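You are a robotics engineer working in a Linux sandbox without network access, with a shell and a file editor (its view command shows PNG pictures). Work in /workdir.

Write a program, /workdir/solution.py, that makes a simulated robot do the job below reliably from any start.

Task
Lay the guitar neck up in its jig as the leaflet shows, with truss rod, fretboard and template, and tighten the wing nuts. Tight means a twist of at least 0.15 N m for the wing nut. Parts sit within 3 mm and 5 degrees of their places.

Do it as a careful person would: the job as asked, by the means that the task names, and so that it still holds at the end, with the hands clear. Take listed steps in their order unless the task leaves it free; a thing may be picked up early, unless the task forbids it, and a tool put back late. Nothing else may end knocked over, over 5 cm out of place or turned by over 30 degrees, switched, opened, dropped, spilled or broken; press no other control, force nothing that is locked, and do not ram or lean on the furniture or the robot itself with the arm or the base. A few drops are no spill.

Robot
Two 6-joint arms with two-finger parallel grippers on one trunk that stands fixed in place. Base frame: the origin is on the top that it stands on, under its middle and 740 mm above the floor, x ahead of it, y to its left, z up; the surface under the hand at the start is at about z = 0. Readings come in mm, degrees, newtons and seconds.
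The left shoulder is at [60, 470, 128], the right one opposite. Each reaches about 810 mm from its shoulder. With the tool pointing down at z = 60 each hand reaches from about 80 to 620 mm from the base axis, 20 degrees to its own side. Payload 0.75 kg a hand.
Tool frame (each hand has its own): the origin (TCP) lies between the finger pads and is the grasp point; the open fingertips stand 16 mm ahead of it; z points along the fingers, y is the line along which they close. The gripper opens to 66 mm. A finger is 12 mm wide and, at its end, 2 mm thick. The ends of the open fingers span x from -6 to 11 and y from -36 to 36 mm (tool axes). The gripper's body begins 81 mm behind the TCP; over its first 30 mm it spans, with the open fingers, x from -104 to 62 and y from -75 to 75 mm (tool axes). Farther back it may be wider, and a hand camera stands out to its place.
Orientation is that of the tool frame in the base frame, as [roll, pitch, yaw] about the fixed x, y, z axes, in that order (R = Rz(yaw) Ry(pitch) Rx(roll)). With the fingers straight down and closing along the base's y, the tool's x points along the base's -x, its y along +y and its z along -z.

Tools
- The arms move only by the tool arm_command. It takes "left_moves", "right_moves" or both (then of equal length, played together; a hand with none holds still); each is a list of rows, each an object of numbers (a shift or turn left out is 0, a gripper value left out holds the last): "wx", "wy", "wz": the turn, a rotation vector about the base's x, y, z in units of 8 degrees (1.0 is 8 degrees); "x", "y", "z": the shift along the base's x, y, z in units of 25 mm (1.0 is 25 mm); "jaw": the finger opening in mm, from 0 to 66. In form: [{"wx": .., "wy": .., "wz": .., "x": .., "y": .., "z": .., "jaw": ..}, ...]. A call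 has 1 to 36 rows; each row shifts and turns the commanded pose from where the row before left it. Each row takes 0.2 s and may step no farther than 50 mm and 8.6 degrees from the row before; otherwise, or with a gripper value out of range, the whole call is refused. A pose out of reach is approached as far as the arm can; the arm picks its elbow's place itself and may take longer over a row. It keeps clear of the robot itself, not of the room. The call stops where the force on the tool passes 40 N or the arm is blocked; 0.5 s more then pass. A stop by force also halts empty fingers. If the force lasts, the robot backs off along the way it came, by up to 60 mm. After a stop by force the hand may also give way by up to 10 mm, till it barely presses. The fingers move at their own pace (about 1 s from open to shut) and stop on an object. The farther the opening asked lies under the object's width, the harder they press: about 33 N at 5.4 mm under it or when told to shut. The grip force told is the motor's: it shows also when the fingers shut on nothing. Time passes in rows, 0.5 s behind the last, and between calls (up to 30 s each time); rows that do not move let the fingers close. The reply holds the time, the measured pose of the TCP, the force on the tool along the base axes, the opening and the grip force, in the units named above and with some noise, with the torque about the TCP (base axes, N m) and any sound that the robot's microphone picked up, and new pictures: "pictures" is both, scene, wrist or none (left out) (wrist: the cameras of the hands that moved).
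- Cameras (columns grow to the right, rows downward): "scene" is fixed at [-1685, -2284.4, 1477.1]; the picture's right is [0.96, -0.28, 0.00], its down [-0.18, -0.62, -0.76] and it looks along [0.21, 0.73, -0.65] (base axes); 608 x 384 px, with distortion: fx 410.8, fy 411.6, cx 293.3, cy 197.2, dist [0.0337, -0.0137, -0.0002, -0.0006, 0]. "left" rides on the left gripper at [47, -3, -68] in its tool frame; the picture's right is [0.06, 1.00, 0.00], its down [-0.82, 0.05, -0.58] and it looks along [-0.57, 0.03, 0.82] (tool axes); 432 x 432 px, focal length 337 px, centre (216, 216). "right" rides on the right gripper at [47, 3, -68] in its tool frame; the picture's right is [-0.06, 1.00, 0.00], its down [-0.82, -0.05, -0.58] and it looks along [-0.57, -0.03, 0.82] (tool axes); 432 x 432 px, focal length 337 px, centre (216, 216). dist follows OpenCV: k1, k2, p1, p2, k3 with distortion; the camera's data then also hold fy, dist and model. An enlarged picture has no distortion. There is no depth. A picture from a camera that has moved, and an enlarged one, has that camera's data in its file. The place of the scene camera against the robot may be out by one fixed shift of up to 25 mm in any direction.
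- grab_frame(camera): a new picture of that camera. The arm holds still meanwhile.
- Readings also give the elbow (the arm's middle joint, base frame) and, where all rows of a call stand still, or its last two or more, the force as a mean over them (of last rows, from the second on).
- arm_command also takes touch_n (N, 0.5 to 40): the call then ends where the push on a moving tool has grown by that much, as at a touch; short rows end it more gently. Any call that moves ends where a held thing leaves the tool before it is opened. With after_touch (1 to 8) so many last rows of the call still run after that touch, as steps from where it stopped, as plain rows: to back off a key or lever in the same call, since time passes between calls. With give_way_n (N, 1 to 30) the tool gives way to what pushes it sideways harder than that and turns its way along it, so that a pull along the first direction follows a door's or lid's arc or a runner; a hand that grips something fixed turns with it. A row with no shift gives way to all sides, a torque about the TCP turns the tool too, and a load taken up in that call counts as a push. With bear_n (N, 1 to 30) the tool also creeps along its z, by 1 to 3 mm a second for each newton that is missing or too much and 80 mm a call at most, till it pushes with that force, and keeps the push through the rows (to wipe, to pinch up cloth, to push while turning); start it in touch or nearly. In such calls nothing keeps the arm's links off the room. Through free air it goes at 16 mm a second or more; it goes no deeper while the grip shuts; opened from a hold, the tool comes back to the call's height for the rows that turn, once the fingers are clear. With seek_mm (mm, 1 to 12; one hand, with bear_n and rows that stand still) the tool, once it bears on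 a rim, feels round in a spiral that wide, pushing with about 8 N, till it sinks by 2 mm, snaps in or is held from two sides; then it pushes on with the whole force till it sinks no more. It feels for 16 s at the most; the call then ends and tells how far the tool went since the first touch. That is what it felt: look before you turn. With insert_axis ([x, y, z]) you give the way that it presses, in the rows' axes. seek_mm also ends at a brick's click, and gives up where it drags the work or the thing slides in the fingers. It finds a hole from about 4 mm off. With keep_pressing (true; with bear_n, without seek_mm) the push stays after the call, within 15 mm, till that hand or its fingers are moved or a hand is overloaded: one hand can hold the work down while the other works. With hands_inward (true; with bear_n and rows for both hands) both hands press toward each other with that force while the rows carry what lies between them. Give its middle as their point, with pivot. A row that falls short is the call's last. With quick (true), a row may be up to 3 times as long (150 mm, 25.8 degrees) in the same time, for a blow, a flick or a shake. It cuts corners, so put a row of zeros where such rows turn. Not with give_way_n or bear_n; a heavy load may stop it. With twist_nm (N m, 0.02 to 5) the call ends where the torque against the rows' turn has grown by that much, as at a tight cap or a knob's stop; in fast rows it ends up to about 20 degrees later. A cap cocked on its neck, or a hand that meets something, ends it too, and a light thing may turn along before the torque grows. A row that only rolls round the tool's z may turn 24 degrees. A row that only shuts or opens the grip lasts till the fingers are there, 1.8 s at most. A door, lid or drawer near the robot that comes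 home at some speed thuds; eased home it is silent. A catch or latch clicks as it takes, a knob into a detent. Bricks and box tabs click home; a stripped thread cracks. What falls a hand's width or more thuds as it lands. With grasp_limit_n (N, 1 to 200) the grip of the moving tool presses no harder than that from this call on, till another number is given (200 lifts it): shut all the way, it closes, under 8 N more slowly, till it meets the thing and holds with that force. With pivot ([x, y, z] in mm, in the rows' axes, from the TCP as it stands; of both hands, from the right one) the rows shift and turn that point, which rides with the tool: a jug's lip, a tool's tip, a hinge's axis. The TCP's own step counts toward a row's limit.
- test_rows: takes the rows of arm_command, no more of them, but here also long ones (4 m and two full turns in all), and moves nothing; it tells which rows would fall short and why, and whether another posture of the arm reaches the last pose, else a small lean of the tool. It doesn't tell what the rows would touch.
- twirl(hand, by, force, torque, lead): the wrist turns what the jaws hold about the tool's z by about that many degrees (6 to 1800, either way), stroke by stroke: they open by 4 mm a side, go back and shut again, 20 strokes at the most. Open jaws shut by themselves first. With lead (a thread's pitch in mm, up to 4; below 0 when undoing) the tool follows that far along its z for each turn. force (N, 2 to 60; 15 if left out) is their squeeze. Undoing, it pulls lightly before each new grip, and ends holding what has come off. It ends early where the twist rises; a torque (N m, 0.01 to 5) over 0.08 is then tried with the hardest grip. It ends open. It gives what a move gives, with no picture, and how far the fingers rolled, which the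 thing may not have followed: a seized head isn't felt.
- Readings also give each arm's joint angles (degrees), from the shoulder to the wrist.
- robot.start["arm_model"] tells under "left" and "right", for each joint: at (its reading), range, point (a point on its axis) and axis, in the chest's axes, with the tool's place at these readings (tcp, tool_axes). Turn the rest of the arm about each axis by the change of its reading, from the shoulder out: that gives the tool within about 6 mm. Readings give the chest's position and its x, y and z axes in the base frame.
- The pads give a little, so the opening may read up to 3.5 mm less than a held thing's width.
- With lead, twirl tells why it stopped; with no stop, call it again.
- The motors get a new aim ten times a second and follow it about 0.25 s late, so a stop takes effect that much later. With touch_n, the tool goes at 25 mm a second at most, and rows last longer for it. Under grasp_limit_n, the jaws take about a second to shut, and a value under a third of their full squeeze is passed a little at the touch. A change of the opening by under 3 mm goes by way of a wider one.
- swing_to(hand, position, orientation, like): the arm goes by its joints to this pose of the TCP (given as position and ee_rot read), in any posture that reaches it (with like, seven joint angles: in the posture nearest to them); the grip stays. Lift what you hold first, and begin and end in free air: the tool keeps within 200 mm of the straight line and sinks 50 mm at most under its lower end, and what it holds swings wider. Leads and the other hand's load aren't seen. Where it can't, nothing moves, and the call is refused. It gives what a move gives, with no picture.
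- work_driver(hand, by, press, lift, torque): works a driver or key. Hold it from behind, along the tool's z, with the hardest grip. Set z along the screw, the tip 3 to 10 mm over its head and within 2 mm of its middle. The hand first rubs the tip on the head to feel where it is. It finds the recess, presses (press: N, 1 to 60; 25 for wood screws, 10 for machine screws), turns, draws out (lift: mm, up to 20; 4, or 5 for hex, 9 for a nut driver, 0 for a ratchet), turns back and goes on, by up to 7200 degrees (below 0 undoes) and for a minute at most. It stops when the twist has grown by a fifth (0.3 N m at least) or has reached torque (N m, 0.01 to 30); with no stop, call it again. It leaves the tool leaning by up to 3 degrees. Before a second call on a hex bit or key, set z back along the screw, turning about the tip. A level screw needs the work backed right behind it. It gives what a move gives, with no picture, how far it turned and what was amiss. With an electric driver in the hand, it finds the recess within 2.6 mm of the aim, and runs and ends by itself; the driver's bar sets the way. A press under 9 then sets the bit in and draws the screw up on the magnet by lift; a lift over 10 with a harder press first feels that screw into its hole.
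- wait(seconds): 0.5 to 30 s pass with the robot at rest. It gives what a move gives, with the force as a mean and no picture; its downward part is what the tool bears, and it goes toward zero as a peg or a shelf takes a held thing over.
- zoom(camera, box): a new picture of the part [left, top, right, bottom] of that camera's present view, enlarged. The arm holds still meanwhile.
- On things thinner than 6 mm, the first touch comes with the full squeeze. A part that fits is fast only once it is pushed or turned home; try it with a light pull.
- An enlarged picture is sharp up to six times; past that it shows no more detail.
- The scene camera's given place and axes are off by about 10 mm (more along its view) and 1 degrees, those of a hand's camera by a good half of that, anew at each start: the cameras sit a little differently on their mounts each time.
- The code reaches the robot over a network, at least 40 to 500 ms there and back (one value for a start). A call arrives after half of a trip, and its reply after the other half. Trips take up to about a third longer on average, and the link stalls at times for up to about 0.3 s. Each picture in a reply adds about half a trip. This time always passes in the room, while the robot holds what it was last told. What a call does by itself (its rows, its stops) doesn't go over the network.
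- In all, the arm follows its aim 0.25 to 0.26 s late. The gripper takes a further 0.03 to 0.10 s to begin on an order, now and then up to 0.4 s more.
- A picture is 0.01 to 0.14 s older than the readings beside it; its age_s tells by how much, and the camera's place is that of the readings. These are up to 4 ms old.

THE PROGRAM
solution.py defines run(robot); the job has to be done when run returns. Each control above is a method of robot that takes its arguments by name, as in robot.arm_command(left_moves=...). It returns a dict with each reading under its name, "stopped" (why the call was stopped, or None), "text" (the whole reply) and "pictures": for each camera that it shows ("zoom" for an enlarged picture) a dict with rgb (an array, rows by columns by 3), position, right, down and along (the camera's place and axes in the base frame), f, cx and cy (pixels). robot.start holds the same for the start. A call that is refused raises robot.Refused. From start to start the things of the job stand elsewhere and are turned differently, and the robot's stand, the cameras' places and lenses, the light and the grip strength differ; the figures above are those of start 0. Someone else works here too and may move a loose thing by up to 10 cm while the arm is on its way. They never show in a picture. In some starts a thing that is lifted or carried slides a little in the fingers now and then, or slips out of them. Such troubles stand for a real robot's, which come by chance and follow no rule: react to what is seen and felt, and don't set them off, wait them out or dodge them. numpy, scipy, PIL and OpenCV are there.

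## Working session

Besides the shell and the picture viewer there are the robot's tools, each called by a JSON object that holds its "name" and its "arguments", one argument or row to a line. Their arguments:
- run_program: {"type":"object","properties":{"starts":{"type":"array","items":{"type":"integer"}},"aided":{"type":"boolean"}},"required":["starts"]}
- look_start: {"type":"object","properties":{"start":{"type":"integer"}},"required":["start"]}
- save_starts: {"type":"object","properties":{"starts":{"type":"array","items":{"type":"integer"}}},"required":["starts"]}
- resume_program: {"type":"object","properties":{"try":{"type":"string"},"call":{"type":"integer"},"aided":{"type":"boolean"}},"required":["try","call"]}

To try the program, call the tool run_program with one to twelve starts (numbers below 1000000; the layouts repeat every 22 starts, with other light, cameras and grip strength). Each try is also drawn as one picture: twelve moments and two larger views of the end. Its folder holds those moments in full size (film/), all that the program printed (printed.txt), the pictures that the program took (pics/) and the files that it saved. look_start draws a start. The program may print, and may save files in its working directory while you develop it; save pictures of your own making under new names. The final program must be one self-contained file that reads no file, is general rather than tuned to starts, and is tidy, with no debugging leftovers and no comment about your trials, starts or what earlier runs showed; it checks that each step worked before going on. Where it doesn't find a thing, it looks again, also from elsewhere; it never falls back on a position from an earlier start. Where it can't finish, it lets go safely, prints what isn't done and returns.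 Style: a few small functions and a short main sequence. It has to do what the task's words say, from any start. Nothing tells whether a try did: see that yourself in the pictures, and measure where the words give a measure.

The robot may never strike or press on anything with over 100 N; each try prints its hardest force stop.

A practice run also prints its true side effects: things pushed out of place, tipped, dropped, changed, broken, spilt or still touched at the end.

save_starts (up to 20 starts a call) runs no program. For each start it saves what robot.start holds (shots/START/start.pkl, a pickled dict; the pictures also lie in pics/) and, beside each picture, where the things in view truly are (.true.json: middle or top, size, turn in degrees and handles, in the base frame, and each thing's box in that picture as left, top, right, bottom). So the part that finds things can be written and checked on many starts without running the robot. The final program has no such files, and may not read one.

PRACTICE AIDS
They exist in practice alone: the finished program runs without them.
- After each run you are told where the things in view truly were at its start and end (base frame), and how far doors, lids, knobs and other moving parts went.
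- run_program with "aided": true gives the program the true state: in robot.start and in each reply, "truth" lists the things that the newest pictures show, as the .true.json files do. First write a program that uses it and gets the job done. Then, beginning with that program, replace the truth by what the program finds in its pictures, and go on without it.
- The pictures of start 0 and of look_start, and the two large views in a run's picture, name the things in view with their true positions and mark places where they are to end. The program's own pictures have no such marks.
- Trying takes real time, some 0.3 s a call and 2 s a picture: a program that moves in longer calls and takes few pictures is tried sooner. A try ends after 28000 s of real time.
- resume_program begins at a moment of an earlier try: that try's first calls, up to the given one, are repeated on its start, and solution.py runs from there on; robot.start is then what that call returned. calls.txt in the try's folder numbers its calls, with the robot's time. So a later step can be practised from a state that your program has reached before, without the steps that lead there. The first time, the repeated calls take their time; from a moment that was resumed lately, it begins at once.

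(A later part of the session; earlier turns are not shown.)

```bash
cd /workdir && cat src/e_arm.py src/f_find.py
```

```text
# ---------------------------------------------------------------- moving an arm

REACH = 600                                           # shoulder to wrist, with the elbow still a little bent
CLEAR = 150                                           # at this height a hand and its load clear all on the bench
RUN_UP = np.array([1.2, 2.2, 1.8, 1.5, -1.5, 2])      # degrees of travel that take up the friction of each joint
LAG = np.array([-.28, .25, .05, -.18, .15, -.27])     # usual degrees from aim to reading after such a run-up
BACKLASH = np.array([.55, 1.1, 1.3, .35, -.4, .5])    # how much more a joint trails when it goes the other way
FINGER_TIP, BODY = 16.5, np.array(list(product((-104, -20, 62), (-75, 0, 75), [-81])))
MAST = np.linspace([0, 0, 0], [0, 0, 400], 21)
SLIDE = spread([8, 1, 6], [1.5, 6, 1.5])              # how far a part may slide in the fingers, in the tool's axes
FREE_VIEW = 22                                        # degrees from the tool's z at which the fingers hide least


def row_between(start, end):
    twist = twist_to(end, start)
    return dict(zip(('x', 'y', 'z', 'wx', 'wy', 'wz'), np.r_[twist[:3] / 25, np.degrees(twist[3:]) / 8].tolist()))


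def gripper_corners(opening):
    """The tips and roots of the fingers and the gripper's body, in the tool's frame."""
    tips, roots = (product(xs, (-opening / 2 - thick, opening / 2 + thick), [z])
                   for xs, thick, z in (((-2.5, 6.5), 2, FINGER_TIP), ((-22, 30), 32, -41)))
    return np.array([*tips, *roots, *BODY])


class Arm:
    """An arm with its gripper and camera. It takes true poses; aim holds the joint angles told to the motors."""

    def __init__(self, robot, world, hand):
        self.robot, self.world, self.hand, self.chain = robot, world, hand, world.chains[hand]
        self.shoulder, self.aim, self.lag = self.chain.points[1], self.chain.home, LAG
        self.bench, self.hold, self.adrift = None, None, True
        self.clockwise = np.sign(self.chain.axes[5] @ self.chain.tool[:3, 2])
        tool = self.read(robot.start)
        self.camera_shift = robot.start['pictures'][hand]['position'] - (tool @ given_mount(hand))[:3, 3]

    @property
    def tool(self):
        return self.world[self.hand]

    @property
    def roll(self):
        """The wrist's turn, clockwise as seen from behind the fingers."""
        return self.world.joints[self.hand][5] * self.clockwise

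    @property
    def give(self):
        """By how many mm something holds the tool above its aim."""
        return (self.chain.forward(self.world.joints[self.hand] - self.lag)[0] - self.chain.forward(self.aim)[0])[2, 3]

    @property
    def is_up(self):
        return self.tool[2, 3] > CLEAR - 18

    @property
    def load(self):
        return next((part for part in self.world.parts() if self.world.parent[part] == self.hand), None)

    @property
    def holds(self):
        width = self.hold.width
        return max(width - 6, width / 3) < self.opening < min(width + 5, width * 1.3)

    def read(self, reply):
        tool = pose(reply[f'{self.hand}_position'], rot('xyz', reply[f'{self.hand}_ee_rot']))
        self.world.follow(self.hand, self.chain.inverse(tool, np.array(reply[f'{self.hand}_joint angles'])[JOINTS])[0])
        self.opening, self.push = reply[f'{self.hand}_width'], reply[f'{self.hand}_wrist_force'][2]
        self.stopped = reply.get('stopped') or ('out of reach' if 'out of reach' in reply.get('text', '') else None)
        return tool

    def arrive(self, reply, aim=None):
        """Takes the reply to a move. Tells whether the move got to its aim."""
        self.read(reply)
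        self.aim = aim
        if self.stopped or aim is None:
            self.aim, self.adrift = self.world.joints[self.hand] - self.lag, True
        if self.load and not self.holds:
            raise Slipped('slips from the fingers')
        return not self.stopped

    def wrist(self, T):
        return apply(T, [0, 0, -200]) - self.shoulder

    def joints_for(self, T, seed=None):
        """The aim for a pose; at the very end of its reach the tool leans a little."""
        stretch = norm(self.wrist(T))
        axis = np.cross(T[:3, 2], self.wrist(T) / stretch)
        T = moved(T, np.r_[0, 0, 0, axis / (axis @ axis + 1e-6) * max(0, stretch - REACH) / 200])
        return self.chain.inverse(T, seed)[0] - self.world.offsets(self.hand) - self.lag

    def strain(self, T, opening=66, wound=False):
        """How awkward a pose is; infinite where it is out of reach or meets the arm's base, the mast or the bench.
        A wound wrist is ready for a long clockwise turn."""
        stretch, corners = norm(self.wrist(T)), apply(T, gripper_corners(opening))
        mast = apply(inv(T), MAST)
        room = np.r_[norm(corners[:, :2] - self.shoulder[:2], axis=1) - np.where(corners[:, 2] < 108, 108, 72),
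                     norm(corners[:, :2], axis=1).min() - 60, corners[-len(BODY):, 2].min() - 6,
                     norm(mast - np.clip(mast, BODY.min(0) - [0, 0, 30], BODY.max(0)), axis=1).min() - 32]
        if stretch > REACH + 5 or room.min() < 0:
            return np.inf
        roll = (self.chain.guess(T)[5] + 180) % 360 - 180
        winding = abs(roll + 130 * self.clockwise) if wound else max(0, abs(roll) - 110)
        return np.interp(stretch, [520, 590, 605], [0, 2, 8]) + np.maximum(0, 20 - room).sum() / 2.5 + winding / 20

    def reaches(self, T, opening=66):
        q, miss = self.chain.inverse(T)
        return self.strain(T, opening) < np.inf and miss < .1 and abs(q[5]) < 163 and 15 < q[4] < 120

    def overhead(self, T):
        """The pose lifted clear of the bench, and drawn toward the shoulder if it would be out of reach."""
        T = raised(T, max(0, CLEAR - T[2, 3]))
        wrist = self.wrist(T)
        return flat(*wrist[:2] * min(0, np.sqrt((REACH - 4) ** 2 - wrist[2] ** 2) / norm(wrist[:2]) - 1), 0) @ T

    def rows_to(self, start, end, step, turn):
        """How many rows lie between two aims, at that many mm and degrees a row."""
        twist = twist_to(self.chain.forward(end)[0], self.chain.forward(start)[0])
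        return max(norm(twist[:3]) / step, np.degrees(norm(twist[3:])) / turn) + 1e-6

    def send(self, aims, jaw=None, **options):
        """Plays a row for each aim, or more where one would be too long. Tells whether all of them ran."""
        turn = 24 if options.get('quick') else 8.4
        aims = np.vstack([np.linspace(a, b, 2 + int(max(self.rows_to(a, b, 48, turn), abs(b - a)[5] / 24)))[1:]
                          for a, b in zip([self.aim, *aims], aims)])
        for batch in np.array_split(aims, -(-len(aims) // 36)):
            poses = [self.chain.forward(q)[0] for q in [self.aim, *batch]]
            rows = [row_between(*pair) for pair in zip(poses, poses[1:])]
            if jaw is not None:
                rows[0]['jaw'] = jaw
            if not self.arrive(self.robot.arm_command(**{f'{self.hand}_moves': rows}, **options), batch[-1]):
                return False
        return True

    def glide(self, path, step=45, turn=8, **options):
        """Eases along a path of aims, by at most step mm and turn degrees a row."""
        path = np.vstack([self.aim] + [np.linspace(a, b, 2 + int(abs(b - a).max() / 3))[1:]
                                       for a, b in zip([self.aim, *path], path)])
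        length = np.cumsum([0] + [self.rows_to(a, b, step, turn) for a, b in zip(path, path[1:])])
        count = np.arange(1, int(length[-1] + 1.7) + 2)
        marks = np.cumsum(np.minimum(np.minimum(count, count[::-1]), 2.5))
        marks *= length[-1] / marks[-1]
        return self.send(np.transpose([np.interp(marks, length, joint) for joint in path.T]), **options)

    def straight(self, start, end, seed):
        """Aims along the straight line between two poses, with each joint's backlash taken up."""
        twist, aims = twist_to(end, start), [seed]
        for share in np.linspace(0, 1, 2 + int(norm(twist[:3]) / 20)):
            aims.append(self.joints_for(moved(start, twist * share), aims[-1]))
        against = np.clip(.5 - 2.5 * np.gradient(aims[1:], axis=0) * np.sign(RUN_UP), 0, 1)
        return list(aims[1:] - BACKLASH * against)

    def shift(self, T, **options):
        return self.glide(self.straight(self.tool, T, self.aim), **options)

    def lift(self, height):
        return self.shift(raised(self.tool, height), step=12)

    def sunk(self, depth):
        return self.chain.inverse(raised(self.chain.forward(self.aim)[0], -depth), self.aim)[0]

    def lower(self, depth, step=5):
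        """Lowers the aim, wherever the tool is; what stops the tool is pressed the harder."""
        return self.glide([self.sunk(part) for part in np.linspace(0, depth, 2 + int(abs(depth) / 10))[1:]], step=step)

    def bear_down(self, gap):
        """Lowers the tool by about gap, till something bears it. Tells whether something does."""
        for depth in (gap + 3, 3, 3):
            if not self.lower(depth) or self.give > 2:
                return True
        return False

    def seek(self):
        """Bears down and feels round till the held part sinks in as far as it goes."""
        rows = {f'{self.hand}_moves': [{'z': 0}] * 2}
        self.arrive(self.robot.arm_command(**rows, bear_n=6, seek_mm=4, insert_axis=[0, 0, -1]))

    def swing(self, T):
        """Goes quickly to a pose in free air."""
        q = self.joints_for(T)
        aim = self.chain.forward(q)[0]
        angles = Rotation.from_matrix(aim[:3, :3]).as_euler('xyz', degrees=True)
        try:
            reply = self.robot.swing_to(hand=self.hand, position=aim[:3, 3].tolist(), orientation=angles.tolist(),
                                        like=np.insert(q, 2, 0).tolist())
        except self.robot.Refused:
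            return self.glide([q])
        self.adrift = False
        return self.arrive(reply, q)

    def rise(self):
        return self.is_up or self.shift(self.overhead(self.tool))

    def travel(self, T):
        """Up, over and down to a pose."""
        return self.rise() and self.swing(self.overhead(T)) and (T[2, 3] > CLEAR - 1 or self.shift(T))

    def settle(self, T, tolerance, radius=0, tries=4):
        """Comes to a pose by the same run-up again and again, until all within radius of the tool is that near."""
        if self.adrift:
            self.swing(self.tool)
        for attempt in range(tries):
            q = self.joints_for(T, self.aim)
            if not self.send([q - RUN_UP * share for share in (1, 1, .66, .33, 0)]):
                return False
            change = (self.world.joints[self.hand] - q - self.lag) * max(.5, 1 - .3 * attempt)
            self.lag = np.clip(self.lag + change, LAG - 1.5, LAG + 1.5)
            miss = twist_to(T, self.tool)
            if np.hypot(norm(miss[:2]), miss[5] * radius) < tolerance:
                break
        return True

    def set_jaw(self, opening):
        """A stop by force halts the fingers too; then they are told once more."""
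        return self.send([self.aim] * 2, jaw=opening) or self.send([self.aim] * 2, jaw=opening)

    def viewpoint(self, point, distance, slant=4, avoid=None):
        """A pose from which the camera sees a point, if it can at that slant, with the tool well away from avoid."""
        yaw = np.degrees(np.arctan2(*(point - self.shoulder)[1::-1]))
        ways = product(range(4, 65, 6), range(-60, 61, 30), (0, 50, 100))
        for slant, swerve, back in sorted(ways, key=lambda way: abs(way[0] - slant) + abs(way[1]) / 2 + way[2] / 3):
            turn = rot('yz', [FREE_VIEW - slant, yaw + swerve]) @ DOWN[:3, :3]
            sight, nearest = turn @ rot('y', -FREE_VIEW)[:, 2], point - turn @ given_mount(self.hand)[:3, 3]
            T = pose(nearest - sight * max(distance + back, (nearest[2] - CLEAR) / sight[2]), turn)
            if (avoid is None or norm(T[:2, 3] - avoid[:2]) > 260) and self.reaches(T):
                return T

    def park(self):
        spot = flat(270, 400 * SIDE[self.hand], 220) @ DOWN
        if norm(self.tool[:3, 3] - spot[:3, 3]) > 30:
            self.travel(spot)

    def shoot(self, point=None, radius=0):
        """A picture's data; with a radius, an enlarged picture of what lies that near the point."""
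        if not radius:
            return self.robot.grab_frame(camera=self.hand)['pictures'][self.hand]
        whole = self.robot.start['pictures'][self.hand]
        seen, size = apply(inv(self.world[self.hand, 'camera']), point), len(whole['rgb'])
        half = int(np.clip(radius * whole['f'] / seen[2], size / 12, size / 2))
        centre = np.int32(np.clip(seen[:2] / seen[2] * whole['f'] + size / 2, half, size - half))
        return self.robot.zoom(camera=self.hand, box=np.r_[centre - half, centre + half].tolist())['pictures']['zoom']

    def develop(self, data):
        axes = Rotation.from_matrix(np.transpose([data['right'], data['down'], data['along']])).as_matrix()
        tool = pose(data['position'] - self.camera_shift, axes) @ inv(given_mount(self.hand))
        joints = self.chain.inverse(tool, self.world.joints[self.hand])[0]
        return Picture(data, self.hand, joints, self.opening, self.bench)

    def look(self, point=None, radius=0):
        return self.develop(self.shoot(point, radius))

    def inspect(self, part, doubt, zoom=0, point=(0, 0, 0)):
        """Looks at a part, enlarged round a point of it, that may have moved by about doubt; if it does not match well,
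        allows for much more. Tells whether it shows."""
        world = self.world
        picture = self.look(apply(world[part], point), zoom)
        if kind_of(part) == 'nut':
            return world.see_nut(picture, part, doubt)
        world.loosen(part, doubt)
        before, share = world.snapshot(), world.see(picture)[part] or 0
        if share < SURE + .15:
            after = world.snapshot()
            world.restore(before)
            world.loosen(part, SLIDE if world.parent[part] in SIDE else 4 * doubt)
            if (world.see(picture)[part] or 0) > max(SURE, share + .2):
                return True
            world.restore(after)
        return share > GOOD
# ---------------------------------------------------------------- finding the parts

BARS, NUTS, PINS = ([f'{kind} {k}' for k in range(count)] for kind, count in (('bar', 2), ('nut', 4), ('pin', 2)))
LOOSE = [['neck'], ['board'], ['rod'], ['template'], ['block'], BARS, NUTS]
LEAST_SCORE = dict(jig=.2, neck=.5, rod=.6, board=.5, template=.28, bar=.55, block=.6, nut=.73)
LIES_AT = dict(rod=REST_TOP, board=REST_TOP, template=REST_TOP)
RADIUS = dict(neck=330, rod=214, board=210, template=65, bar=46, block=45, pin=0, nut=0)
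# A large part that has fallen may lie at these heights, and askew by about these angles.
STACK = (0, 14, 28, 42, 56)
ASKEW = dict(neck=(8, 2, 4), rod=(.5, 5, 4), board=(14, 3, 4), template=(5, 5, 4), bar=(12, 3, 4), block=(.1, .1, 4))
BENCH = (50, -600, 690, 680)
# x, y, z, yaw and pitch of the left hand for pictures that cover its half of the bench
SURVEY = [(290, 145, 250, -29, 18), (428, 276, 224, -6, 19), (479, 584, 343, -90, 16), (269, 477, 305, 108, 29),
          (169, 174, 366, 89, 32)]
SECOND_SURVEY = [(370, 145, 312, -154, 21), (395, 585, 279, -20, 21), (471, 320, 373, 142, 33),
                 (236, 445, 294, 98, 28), (112, 148, 323, -4, 12)]


def survey(arms, views):
    """Pictures of the whole bench."""
    pictures = []
    for arm in arms:
        side, shots = SIDE[arm.hand], []
        if arm.bench is not None:
            clear_the_way(arms, arm)
        for x, y, z, yaw, pitch in views:
            arm.travel(pose([x, y * side, z], rot('yz', [pitch, yaw * side])) @ DOWN)
            shots.append(arm.shoot())
        arm.park()
        if arm.bench is None:
            arm.bench = bench_colour([shot['rgb'] for shot in shots])
        pictures += [arm.develop(shot) for shot in shots]
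    return pictures


def covers(world, part, point, margin):
    """Whether a point lies over a part's outline."""
    corners = SHAPES[kind_of(part)].edges[:, :2]
    inside = apply(inv(world[part]), point)[:2]
    return (inside > corners.min(0) - margin).all() and (inside < corners.max(0) + margin).all()


def is_taken(world, others, T):
    on_robot = norm(T[:2, 3]) < 55 or norm(abs(T[:2, 3]) - [60, 470]) < 105
    return on_robot or any(covers(world, other, T[:3, 3], 6) for other in others)


def locate(world, pictures, parts):
    """Searches the pictures for like parts that lie on the bench, and enters them. Gives those still missing.
    Their edges must bear a find out, except for nuts, which are too small for that from afar."""
    kind, missing = kind_of(parts[0]), list(parts)
    views = [(picture, world.camera_of(picture)) for picture in pictures]
    for score, T in search(views, SHAPES[kind], np.eye(4), LIES_AT.get(kind, 0), BENCH):
        if missing and score > LEAST_SCORE[kind] and not is_taken(world, world.parts(), T):
            before, (shift, turn) = world.snapshot(), dict(jig=(20, 3), nut=(6, 15)).get(kind, (6, 4))
            world.put(missing[0], T, spread([shift, shift, .1], [.03, .03, turn]))
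            if kind == 'nut' or max(world.see_again(pictures, missing[0])) > SURE:
                missing.pop(0)
            else:
                world.restore(before)
    return missing


def find_all(world, arms):
    wanted = [['jig'], *LOOSE]
    for views in (SURVEY, SECOND_SURVEY):
        pictures = survey(arms, views)
        for picture in pictures[::3]:
            world.match(picture, picture.hand, picture.fingers, [])
        wanted = [missing for parts in wanted if (missing := locate(world, pictures, parts))]
        if not wanted:
            break
    else:
        raise Trouble(f'not found: {", ".join(sum(wanted, []))}')
    for pin, y in zip(PINS, (22, -22)):
        world.put(pin, flat(0, y, BLOCK_THICK / 2), spread(.3, .5), 'block')


def clear_the_way(arms, arm):
    for other in arms:
        if other is not arm:
            other.park()


def go_look(arms, point, distance, slant=4):
    """Brings the nearer hand's camera to a point. Gives that arm, or None."""
    arm = min(arms, key=lambda arm: norm(arm.shoulder - point))
    view = arm.viewpoint(point, distance, slant)
    clear_the_way(arms, arm)
    return arm if view is not None and arm.travel(view) else None


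def look_round(world, arms, points):
    """Pictures of three points, each at another slant."""
    pictures = []
    for point, slant in zip(points, (4, 28, 16)):
        if arm := go_look(arms, point * [1, 1, 0], 360, slant):
            pictures.append(arm.look())
            world.see(pictures[-1])
    return pictures


def guesses(world, pictures, part, last, area):
    """The likeliest poses of a part that may have fallen anywhere; those near its last pose come first."""
    kind, views = kind_of(part), [(picture, world.camera_of(picture)) for picture in pictures]
    ways, floors = rests(part)[:1 + (kind == 'pin')], STACK if RADIUS[kind] else [world.top]
    found = [find for way, floor in product(ways, floors) for find in search(views, SHAPES[kind], way, floor, area)]
    if kind == 'rod':
        found += [(score, T @ flat(24, 0, 0, 180)) for score, T in found]
    if kind == 'block':
        found = [(score, T @ flat(0, 0, 0, 180 * (T[:3, 0] @ last[:3, 0] < 0))) for score, T in found]
    found.sort(key=lambda find: min(norm((find[1] - last)[:2, 3]), 250) / 500 - find[0] - min(find[1][2, 3], 10) / 60)
    like = [other for other in world.parts() if kind_of(other) == kind or (other, kind) == ('rod', 'pin')]
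    return [T for score, T in found if score > .3 and not is_taken(world, like, T)][:20 if kind == 'rod' else 10]


def fit_best(world, pictures, part, poses, ways):
    """Enters a large part where its edges fit best, from these poses and ways of lying. Tells whether they fit."""
    before, fits = world.snapshot(), []
    for T, way in product(poses, ways):
        world.put(part, T @ way, np.zeros(6))
        world.loosen(part, spread(7, ASKEW[kind_of(part)]), T[:3, :3])
        shares = world.see_again(pictures, part)
        if max(shares) > SURE:
            fits.append((np.mean(shares), world.snapshot()))
        world.restore(before)
    if fits:
        world.restore(max(fits, key=lambda fit: fit[0])[1])
    return bool(fits)


def look_down_on_rod(world, arms, pictures):
    """Tells by the rod's width, seen from straight above, whether it lies on its side."""
    base = footing('rod', world['rod'])
    views = [(arm, arm.overhead(flat(*base[:3, 3], yaw_of(base) + spin) @ DOWN)) for arm in arms for spin in (0, 180)]
    arm, view = min(views, key=lambda way: way[0].strain(way[1]) + norm((way[1] - base)[:2, 3]))
    clear_the_way(arms, arm)
    if arm.reaches(view) and arm.travel(view):
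        picture, grid = arm.look(), np.dstack(np.meshgrid(np.arange(-100, 101, 10), np.arange(-20, 20, .25), [7]))
        world.see(picture, [part for part in world.parts() if part not in ('rod', *NUTS)])
        pixels = picture.project(apply(inv(world[arm.hand, 'camera']) @ base, grid))
        width = np.percentile((picture.likeness(pixels, COLOUR['blue']) > .2).sum(0) / 4, 70)
        fit_best(world, [*pictures, picture], 'rod', [base], [rests('rod')[int(width > 8.6)]])


def visit(world, arms, part, poses):
    """Goes to see a small part at each of these poses, till it shows. Tells whether it did."""
    for T in poses:
        world.put(part, T, spread([4, 4, .5], [.03, .03, 8]))
        if arm := go_look(arms, T[:3, 3], 200, 22):
            picture = arm.look(apply(T, [0, 0, 10]), 60)
            if world.see_nut(picture, part, spread(0, 0), .4) if part in NUTS else (world.see(picture)[part] or 0) > .5:
                return True
    world.forget(part)
    return False


def find_again(world, arms, part):
    """Looks for a part that is not where it was thought to be: round that place first, then all over the bench."""
    last, radius = world[part], RADIUS[kind_of(part)]
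    spot, homes = last[:2, 3], world.homes.get(part, [])
    standing = [home for home in homes if norm(home[:2, 3] - spot) < 10][-1:] + [last] * (world.parent[part] == 'neck')
    if part in PINS and visit(world, arms, part, standing):
        return
    world.forget(part)
    for views in (None, SECOND_SURVEY, SURVEY):
        ends = apply(last, [(radius * share, 0, 0) for share in (0, -.7, .7)])
        pictures = survey(arms, views) if views else look_round(world, arms, ends)
        poses = guesses(world, pictures, part, last, BENCH if views else np.r_[spot - 170, spot + 170])
        if fit_best(world, pictures, part, poses, rests(part)) if radius else visit(world, arms, part, poses):
            return part == 'rod' and look_down_on_rod(world, arms, pictures)
    raise Trouble(f'{part} is lost')
```

```bash
cd /workdir && cat src/g_take.py src/h_place.py
```

```text
# ---------------------------------------------------------------- taking a part

LEAFLET = 210       # the hands keep from going farther than this past the jig, where the leaflet leans
# Where the fingertips go on a part, how far they may slide or be skewed, and the part's width and top there.
Hold = namedtuple('Hold', 'x y height yaw slide skew width opening top')
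HOLDS = dict(
    neck=[Hold(26, 0, 3, 0, 0, 0, 51.3, 66, NECK_THICK)], rod=[Hold(0, 0, 4.5, 0, 0, 0, 5.8, 24, 9)],
    board=[Hold(0, 0, .8, 0, 0, 0, 49.5, 66, BOARD_THICK)], template=[Hold(0, 1.5, .8, 4, 0, 0, 54, 66, BOARD_THICK)],
    bar=[Hold(0, 0, 4, 90, 16, 0, 24, 42, BAR_THICK)], pin=[Hold(0, 0, 17, 0, 0, 0, 6, 24, PIN_LENGTH)],
    nut=[Hold(0, 0, 0, 0, 0, 20, 14.2, 28, 18), Hold(0, 0, 10, 90, 0, 12, 34, 44, 18),
         Hold(13, 0, 10, 0, 0, 0, 3.5, 12, 18), Hold(-13, 0, 10, 0, 0, 0, 3.5, 12, 18)])
FALLEN_HOLDS = dict(nut=Hold(0, -2.5, 0, 90, 0, 0, 33, 46, 16), pin=Hold(0, -2.5, 0, 90, 0, 0, 6, 24, 6),
                    rod=Hold(0, 0, 1.5, 0, 20, 0, 9, 20, 12), bar=Hold(0, 0, 13, 90, 16, 0, 16, 32, 24))
Plan = namedtuple('Plan', 'arm hold grip leaning target')


def has_fallen(world, part):
    return tilt_of(rest_of(part, world[part])) > 0


def grips(world, part, upright):
    """Ways to hold a part: cost, the hold, the tool's pose against the part, and that pose leaning to reach farther.
    A rod that lies on its side on its rests may be held by its edges, so that it can be rolled upright."""
    kind, rest = kind_of(part), rest_of(part, world[part])
    holds, spins, tilts, leans, rolls = HOLDS[kind], (0, 180), range(-30, 31, 10), [0], [0]
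    if has_fallen(world, part):
        holds, tilts = [] if upright else [FALLEN_HOLDS[kind]], tilts if RADIUS[kind] else range(-45, 46, 5)
        if kind == 'rod' and abs(footing(part, world[part])[2, 3] - REST_TOP) < 6:
            rolls = (0, -35, 35)
    elif upright:
        holds, tilts = holds[:1], [0]
    elif kind == 'pin':
        spins = range(0, 360, 30)
    if kind == 'bar' or holds is HOLDS['nut']:
        leans = (0, -6, 6, -12, 12)
    for rank, hold in enumerate(holds):
        slides, skews = np.unique(np.linspace(-hold.slide, hold.slide, 5)), {-hold.skew, 0, hold.skew}
        for slide, skew, spin, tilt, lean, roll in product(slides, skews, spins, tilts, leans, rolls):
            place = flat(hold.x, hold.y, hold.height + abs(tilt) / 15, hold.yaw) @ flat(slide, 0, 0, spin + skew)
            place = place @ pose([0, 0, 3], rot('x', roll)) @ flat(0, 0, -3)
            tool, leaning = (place @ pose([0, 0, 0], rot('xy', [angle, tilt])) @ DOWN @ flat(-1, 0, -FINGER_TIP)
                             for angle in (0, lean))
            cost = 8 * min(rank, 2) + abs(slide) / 10 + abs(skew) / 5 + abs(tilt) / 5 + abs(lean) / 1.5
            yield cost, hold, inv(rest) @ tool, inv(rest) @ raised(leaning, abs(lean) / 5)


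def crowding(way, tool, others, picking=True):
    """How near the open gripper comes to the edges of other parts; infinite if it cannot get there. When it picks,
    none of them may lie between the fingers either."""
    points = apply(inv(tool), others[others[:, 2] > apply(tool, [0, 0, FINGER_TIP])[2] + 1])
    gripper = finger_shape(way.hold.opening)
    gripper.solid(BODY[:, :2], -111, -81)
    if picking:
        gripper.solid(rectangle(2, 0, 9, way.hold.opening), 0, FINGER_TIP)
    gap = min((points @ planes[:, :3].T + planes[:, 3]).max(1).min(initial=5) for planes in gripper.solids)
    return 3 * (5 - gap) if gap > 1.5 and way.arm.reaches(tool, way.hold.opening) else np.inf


def picks(world, arms, part, upright):
    """The ways to pick a part up, with their costs, cheapest first. Ways that have failed cost more."""
    ways, source, leaflet = [], world[part], world['jig'][0, 3] + LEAFLET
    for arm, (cost, hold, grip, leaning) in product(arms, grips(world, part, upright)):
        tool = source @ leaning
        cost += max(arm.strain(raised(tool, height), hold.opening) for height in (0, 45))
        cost += max(0, (apply(tool, BODY) @ [1, 0, -.36]).max() - leaflet) / 15
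        cost += 10 * sum((abs(twist_to(tool, miss)) < spread(10, 8)).all() for miss in world.misses)
        ways.append((cost, Plan(arm, hold, grip, leaning, None)))
    return sorted(ways, key=lambda option: option[0])


def plan(world, arms, part, targets, upright=False):
    """The easiest way for one arm to bring a part to one of the targets, or None."""
    best, least, others = None, np.inf, world.edges(part)
    for cost, way in picks(world, arms, part, upright):
        if cost >= least:
            break
        cost += crowding(way, world[part] @ way.leaning, others)
        for target in targets if cost < least else []:
            tool = target @ way.grip
            total = cost + way.arm.strain(raised(tool, 12 if upright else 30), wound=upright)
            total += 70 * (1 - target[2, 2] ** 2)
            if total < least and (total := total + crowding(way, tool, others, False)) < least:
                best, least = way._replace(target=target), total
    return best


def container(world, part):
    return 'block' if world.parent[part] == 'block' else part


def is_there(world, arm, part, shift, turn):
    """Looks whether a part lies about where it should, and learns just where."""
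    part = container(world, part)
    return arm.inspect(part, spread([shift, shift, .1], [.05, .05, turn]), zoom=70 * (RADIUS[kind_of(part)] == 0))


def let_go(world, arm):
    """Opens the fingers and draws the hand up and away, a finger that lies under the part first back."""
    if arm.load:
        world.attach(arm.load, None)
    arm.set_jaw(max(arm.hold.opening, min(round(arm.opening), 66)))
    if abs(arm.tool[2, 1]) > .3:
        arm.shift(arm.tool @ flat(0, 0, -25), step=12)
    arm.lift(45)
    arm.shift(arm.overhead(arm.tool), jaw=66)


def close_in(world, way, part):
    """Brings the open fingers down round a part. Where they go right down to the bench, its touch tells their height,
    and a look whether the part lies between them."""
    arm, hold = way.arm, way.hold
    for _ in range(3):
        tool, floor = world[part] @ way.leaning, footing(part, world[part])[2, 3]
        if not arm.settle(raised(tool, hold.top - hold.height + 5), .8, min(RADIUS[kind_of(part)], 60)):
            return False
        if hold.height:
            arm.lower(arm.tool[2, 3] - tool[2, 3] - .4)
            return True
        touches = arm.bear_down(arm.tool[2, 3] - tool[2, 3])
        gap = apply(arm.tool, gripper_corners(arm.opening))[:, 2].min() - floor
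        if touches and gap < 6 and floor < 3:
            world.assume(arm.hand, None, raised(arm.tool, -gap - floor), spread([99, 99, .3], 99))
        if arm.give > 2.5 or arm.push > 18:
            arm.lower(1.5 * (arm.push < 18) - arm.give)
        if is_there(world, arm, part, 1, 1) and gap < 6 and abs((inv(arm.tool) @ world[part] @ way.leaning)[0, 3]) < 2:
            return True
        arm.lift(hold.top + 5)
    return False


def off_the_bases(world, arms, part):
    """The shift that takes a part out from under the arms' shoulders."""
    outline = apply(world[part], SHAPES[kind_of(part)].edges[:, :3])[:, :2]
    nearest = min((point - arm.shoulder[:2] for arm in arms for point in outline), key=norm)
    return flat(*nearest * max(0, 128 / norm(nearest) - 1), 0)


def take(world, arms, way, part):
    """Grips a part and lifts it a little."""
    arm, kind = way.arm, kind_of(part)
    if way.hold.opening < 66:
        arm.set_jaw(way.hold.opening)
    arm.shift(raised(world[part] @ way.leaning, 40), jaw=way.hold.opening)
    expect(is_there(world, arm, part, 1.5, 1), 'is not where it was')
    world.misses.append(world[part] @ way.leaning)
    if way.hold in HOLDS['pin'] and world[part][2, 3] < 3:
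        on_bench = way._replace(hold=way.hold._replace(height=0), leaning=raised(way.leaning, -way.hold.height))
        if close_in(world, on_bench, part):
            arm.lift(PIN_LENGTH + 10)
    expect(close_in(world, way, part), 'is hard to get at')
    aside, home = off_the_bases(world, arms, part), world[part]
    world.attach(part, arm.hand)
    with suppress(Slipped):
        arm.set_jaw(0)
    if not arm.holds:
        world.attach(part, 'block' if part in PINS and part not in world.homes else None)
        raise Mishap('cannot be gripped')
    world.misses.pop()
    world.homes.setdefault(part, []).append(aside @ home)
    shift, turn = dict(template=(1, 8), nut=(.4, 8)).get(kind, (.4, .4))
    world.loosen(part, spread([2 if kind == 'template' else .5, 4, .5], [8, 1.5, 4]))
    world.assume(part, arm.hand, inv(way.grip), spread([99, shift, 99], [.8, 99, turn]))
    if aside[:2, 3].any():
        arm.shift(raised(aside @ arm.tool, 12), step=12)
    arm.lift(45)


def fetch(world, arms, part, targets, upright=False):
    """Picks a part up so that it can be brought to one of the targets. Gives the plan, or None if there is none."""
    for _ in range(4):
        way, planned = plan(world, arms, part, targets, upright), world[part]
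        if way is None:
            return None
        clear_the_way(arms, way.arm)
        way.arm.hold, tool = way.hold, planned @ way.leaning
        way.arm.travel(way.arm.overhead(tool @ flat(0, 0, (CLEAR - tool[2, 3]) / tool[2, 2])))
        expect(is_there(world, way.arm, part, 3, 2), 'is not where it was')
        has_room = crowding(way, world[part] @ way.leaning, world.edges(part)) < np.inf
        if has_room and (abs(twist_to(world[part], planned)) < spread(12, 12)).all():
            break
    take(world, arms, way, part)
    return way
# ---------------------------------------------------------------- putting a part in its place

# depth: from the first touch down to the place; fall: how far above it the fingers have to let go;
# near: by how much it may stop short of that; blind: whether the held part hides what it has to fit on
Seat = namedtuple('Seat', 'base pose depth spins fall near blind', defaults=([0], 0, 2, False))
# The neck's direction, and where its middle has to be then to pass the mast and the left arm's base.
TURNING = np.array([(-90, 240, 20), (-55, 220, 30), (-30, 190, 110), (0, 185, 190), (25, 195, 260), (37, 245, 305),
                    (45, 270, 295), (55, 290, 220), (90, 285, 140)])


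def turning_path(arm, start, end):
    """Aims that carry the neck round, end for end."""
    aims, last, side = [arm.joints_for(start)], arm.joints_for(end), SIDE[arm.hand]
    way = np.sign(yaw_of(arm.chain.forward((aims[0] + last) / 2)[0] @ inv(start)))
    for direction in np.linspace(-90, 90, 25) * way:
        T = flat(0, 0, 0, direction - 90 * way) @ end
        x, y = (np.interp(direction * side, TURNING[:, 0], column) for column in TURNING.T[1:])
        T[:2, 3] = x, y * side
        aims.append(arm.joints_for(T, aims[-1]))
    return aims + [last]


def holding(world, part, T):
    """The tool's pose that puts the held part at T."""
    return T @ inv(world.value[part])


def recheck(arm, part, shift, turn, zoom=0):
    """Looks how a part sits in the fingers."""
    return arm.inspect(part, spread([shift, shift / 4, shift], [turn / 3, turn, turn / 3]), zoom)


def bring(world, arm, part, T):
    """Carries the held part to a pose. A long part goes slowly and is kept level."""
    if RADIUS[kind_of(part)] < 100:
        return arm.travel(holding(world, part, T))
    recheck(arm, part, 1.5, 2)
    now = world[part]
    level = pose(now[:3, 3], rot('z', yaw_of(now) - yaw_of(T)) @ T[:3, :3])
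    start, over = (arm.overhead(holding(world, part, X)) for X in (level, T))
    path = arm.straight(arm.tool, start, arm.aim)
    path += turning_path(arm, start, over) if now[:3, 0] @ T[:3, 0] < 0 else [arm.joints_for(over)]
    if not arm.glide(path, step=25, turn=5):
        return False
    recheck(arm, part, 1.5, 2)
    return arm.shift(holding(world, part, T), step=25, turn=5)


def watch_end(world, arms, arm, part):
    """Brings the free hand's camera over the near end of a long part, or beside the tip of a pin.
    Gives that arm, if it gets there, and the part's point that it sees."""
    helper, radius = next(other for other in arms if other is not arm), RADIUS[kind_of(part)]
    end = min(([max(radius - 20, 0) * way, 0, 0] for way in (1, -1)),
              key=lambda end: norm(apply(world[part], end) - helper.shoulder))
    if radius > 100 or part in PINS:
        view = helper.viewpoint(apply(world[part], end), *(300, 4) if radius else (410, 58), avoid=arm.tool[:3, 3])
        if view is not None and helper.travel(view):
            world.see(helper.look(), [other for other in world.parts() if other != part and other not in NUTS])
            return helper, end
    return None, end


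def insert(world, arm, part, seat, feel):
    """Lowers the held part into its seat bit by bit; with feel, it feels round where it stops short.
    Tells whether it is in."""
    def height():
        return (world[part] - world[seat.base] @ seat.pose)[2, 3] - seat.fall

    aimed = height()
    while height() > 1.5:
        goal = max(min(height(), seat.depth - seat.fall + 1) - 6, -3)
        if not arm.lower(aimed - goal, step=3):
            return False
        aimed, reached = goal, height()
        if reached > goal + 4.5:
            if reached < seat.near or not feel:
                return reached < seat.near
            arm.seek()
            aimed = height()
            if aimed > reached - 1.5 or aimed < 3:
                return aimed < max(seat.near, 3)
    return True


def line_up(world, arms, arm, part, seat):
    """Brings the held part just over its seat."""
    radius = RADIUS[kind_of(part)]
    if seat.base == 'neck':
        world.loosen('neck', spread([.5, .5, .1], [.03, .02, .1]))
    recheck(arm, part, 1.5, 2)
    helper, end = watch_end(world, arms, arm, part)

    def come_over(gap, doubt, tolerance):
        if helper and radius:
            helper.inspect(part, spread([2.5, .2, doubt], [.1, .3, .1]), 80, end)
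        elif helper:
            helper.inspect(part, spread([.3, .1, .3], [.1, 1, .1]), 60)
        T = raised(world[seat.base] @ seat.pose, seat.depth + gap)
        return arm.settle(holding(world, part, T), tolerance, radius, tries=5)

    come_over(7, 1.5, 2)
    recheck(arm, part, .3, .2)
    if part in BARS + NUTS:
        recheck(arm, part, .2, .2, zoom=32 + radius)
    return come_over(3, .5, .45)


def is_seated(world, arm, part, seat):
    """Looks from the side whether a part lies in its seat."""
    kind, seen = kind_of(part), False
    corners, radius = SHAPES[kind].edges[:, :3], RADIUS[kind]
    world.put(part, seat.pose, spread([1, .6, 3], [1, .8, .2] if radius else 5), seat.base)
    for slant, distance in ((40, 170), (22, 200), (52, 230)):
        view = arm.viewpoint(world[part][:3, 3], distance + radius / 2, slant)
        if view is not None and arm.travel(view):
            seen |= arm.inspect(part, spread([.5, .3, 1], [.2, .2, .1]), zoom=60 * (radius == 0))
        if seen and abs(apply(world.value[part], corners) - apply(seat.pose, corners)).max() < 5:
            world.assume(part, seat.base, seat.pose, spread([1, 1, .2], [.2, .05, 1]))
            return True
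    return False


def middle_spots(world, part):
    """Places for a part on the bench between the arms, as far as can be from the other things. A part that has
    fallen over may be let go nearly upright, or else be laid down again the way it lies."""
    others, radius = world.edges(part)[:, :2], RADIUS[kind_of(part)]

    def room(spot):
        return norm(np.maximum(abs(others - spot) - [0, radius * (radius > 100)], 0), axis=1).min()

    x, y = max(product(range(170, 250, 15), range(-80, 81, 20)),
               key=lambda spot: min(room(spot), 95) - norm(np.subtract(spot, (225, 0))) / 6)
    spots = [flat(x, y, 0, yaw) for yaw in ((90, 270) if radius > 100 else range(0, 360, 30))]
    if not has_fallen(world, part):
        return spots
    beds = spots
    if part == 'rod':
        home = world.homes.get(part, [footing(part, world[part])])[0]
        beds = [home @ flat(0, 0, 0, 180 * (home[:3, 0] @ world[part][:3, 0] < 0))]
    return (spots + [spot @ way for spot in spots for way in LEANING[kind_of(part)]]
            + [bed @ rest_of(part, world[part]) for bed in beds])


def put_down(world, arm, part, place):
    """Lays the held part on the bench or on its rest."""
    expect(bring(world, arm, part, raised(place, 40)), 'cannot be set down')
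    recheck(arm, part, 1.5, 2)
    arm.settle(holding(world, part, raised(place, 11)), 3)
    arm.bear_down(world[part][2, 3] - place[2, 3])
    let_go(world, arm)
    rest = np.eye(4) if abs(place[2, 2]) > .72 else rest_of(part, place)
    lies, bed = world[part] @ inv(rest), place @ inv(rest)
    floor = bed[2, 3] * (tilt_of(bed) < 3)
    world.put(part, flat(*lies[:2, 3], floor, yaw_of(lies)) @ rest, spread([1, 1, .1 + floor / 8], [.03, .03, 1]))


def free_hand(world, arm):
    """Lays down what a hand still holds, a long part where it was taken from, and draws the hand clear."""
    if part := arm.load:
        with suppress(Slipped):
            arm.set_jaw(0)
        arm.hold = arm.hold._replace(width=max(arm.opening, 3))
        places = [home for home in world.homes[part] if RADIUS[kind_of(part)] > 100 and tilt_of(home) < 3]
        places += middle_spots(world, part)
        with suppress(Mishap):
            if arm.holds and arm.lift(45):
                put_down(world, arm, part, max(places, key=lambda place: arm.reaches(holding(world, part, place))))
    if arm.load or arm.opening < 60 or not arm.is_up:
        let_go(world, arm)


def persist(step, world, arms, part, seat):
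    """Runs a step with a part till it works. After each mishap it frees the hands and finds the part again."""
    for tries_left in reversed(range(7)):
        try:
            return step(world, arms, part, seat)
        except Mishap as mishap:
            if not tries_left:
                raise Trouble(f'{part} {mishap}') from None
            for arm in arms:
                free_hand(world, arm)
            find_again(world, arms, container(world, part))


def preview(world, arms, seat):
    """Looks at a seat with an empty hand, since the neck may have shifted between its stops."""
    if arm := go_look(arms, (world[seat.base] @ seat.pose)[:3, 3], 230):
        world.loosen('board', spread([.5, .3, 0], 0))
        arm.inspect(seat.base, spread([1, .7, .1], [.03, .02, .15]))


def pick_for(world, arms, part, seat):
    """Picks a part up for its seat, by way of the bench's middle if it has fallen over or no arm reaches both.
    Gives the plan, and the seat as the part is turned."""
    for _ in range(4):
        if seat.blind:
            preview(world, arms, seat)
        seats = [seat._replace(pose=seat.pose @ flat(0, 0, 0, spin)) for spin in seat.spins]
        targets = [world[seat.base] @ turned.pose for turned in seats]
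        if not has_fallen(world, part) and (way := fetch(world, arms, part, targets, part in NUTS)):
            return way, next(turned for turned, target in zip(seats, targets) if target is way.target)
        way = fetch(world, arms, part, middle_spots(world, part))
        expect(way, 'is out of reach')
        put_down(world, way.arm, part, way.target)
        expect(is_there(world, way.arm, part, 2, 3), 'does not stay where it is put')
    raise Mishap('is out of reach')


def lower_into(world, arms, way, part, seat):
    """Carries the held part to its seat and tries a few times to get it in. If it slips out just over the seat,
    it may have fallen in."""
    arm = way.arm
    try:
        expect(bring(world, arm, part, raised(world[seat.base] @ seat.pose, seat.depth + 25)), 'cannot be carried')
        for attempt in range(4):
            expect(RADIUS[kind_of(part)] < 100 or tilt_of(way.grip @ world.value[part]) < 7, 'tips in the fingers')
            if line_up(world, arms, arm, part, seat) and insert(world, arm, part, seat, feel=attempt % 2):
                return
            arm.lift(25)
        raise Mishap('does not go in')
    except Slipped:
        if (abs(world[part] - world[seat.base] @ seat.pose)[:3, 3] > [8, 8, seat.depth + 40]).any():
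            raise


def fit_in(world, arms, part, seat):
    """Puts a part in its seat and sees that it lies there."""
    way, seat = pick_for(world, arms, part, seat)
    lower_into(world, arms, way, part, seat)
    let_go(world, way.arm)
    expect(is_seated(world, way.arm, part, seat), 'does not lie right')
```

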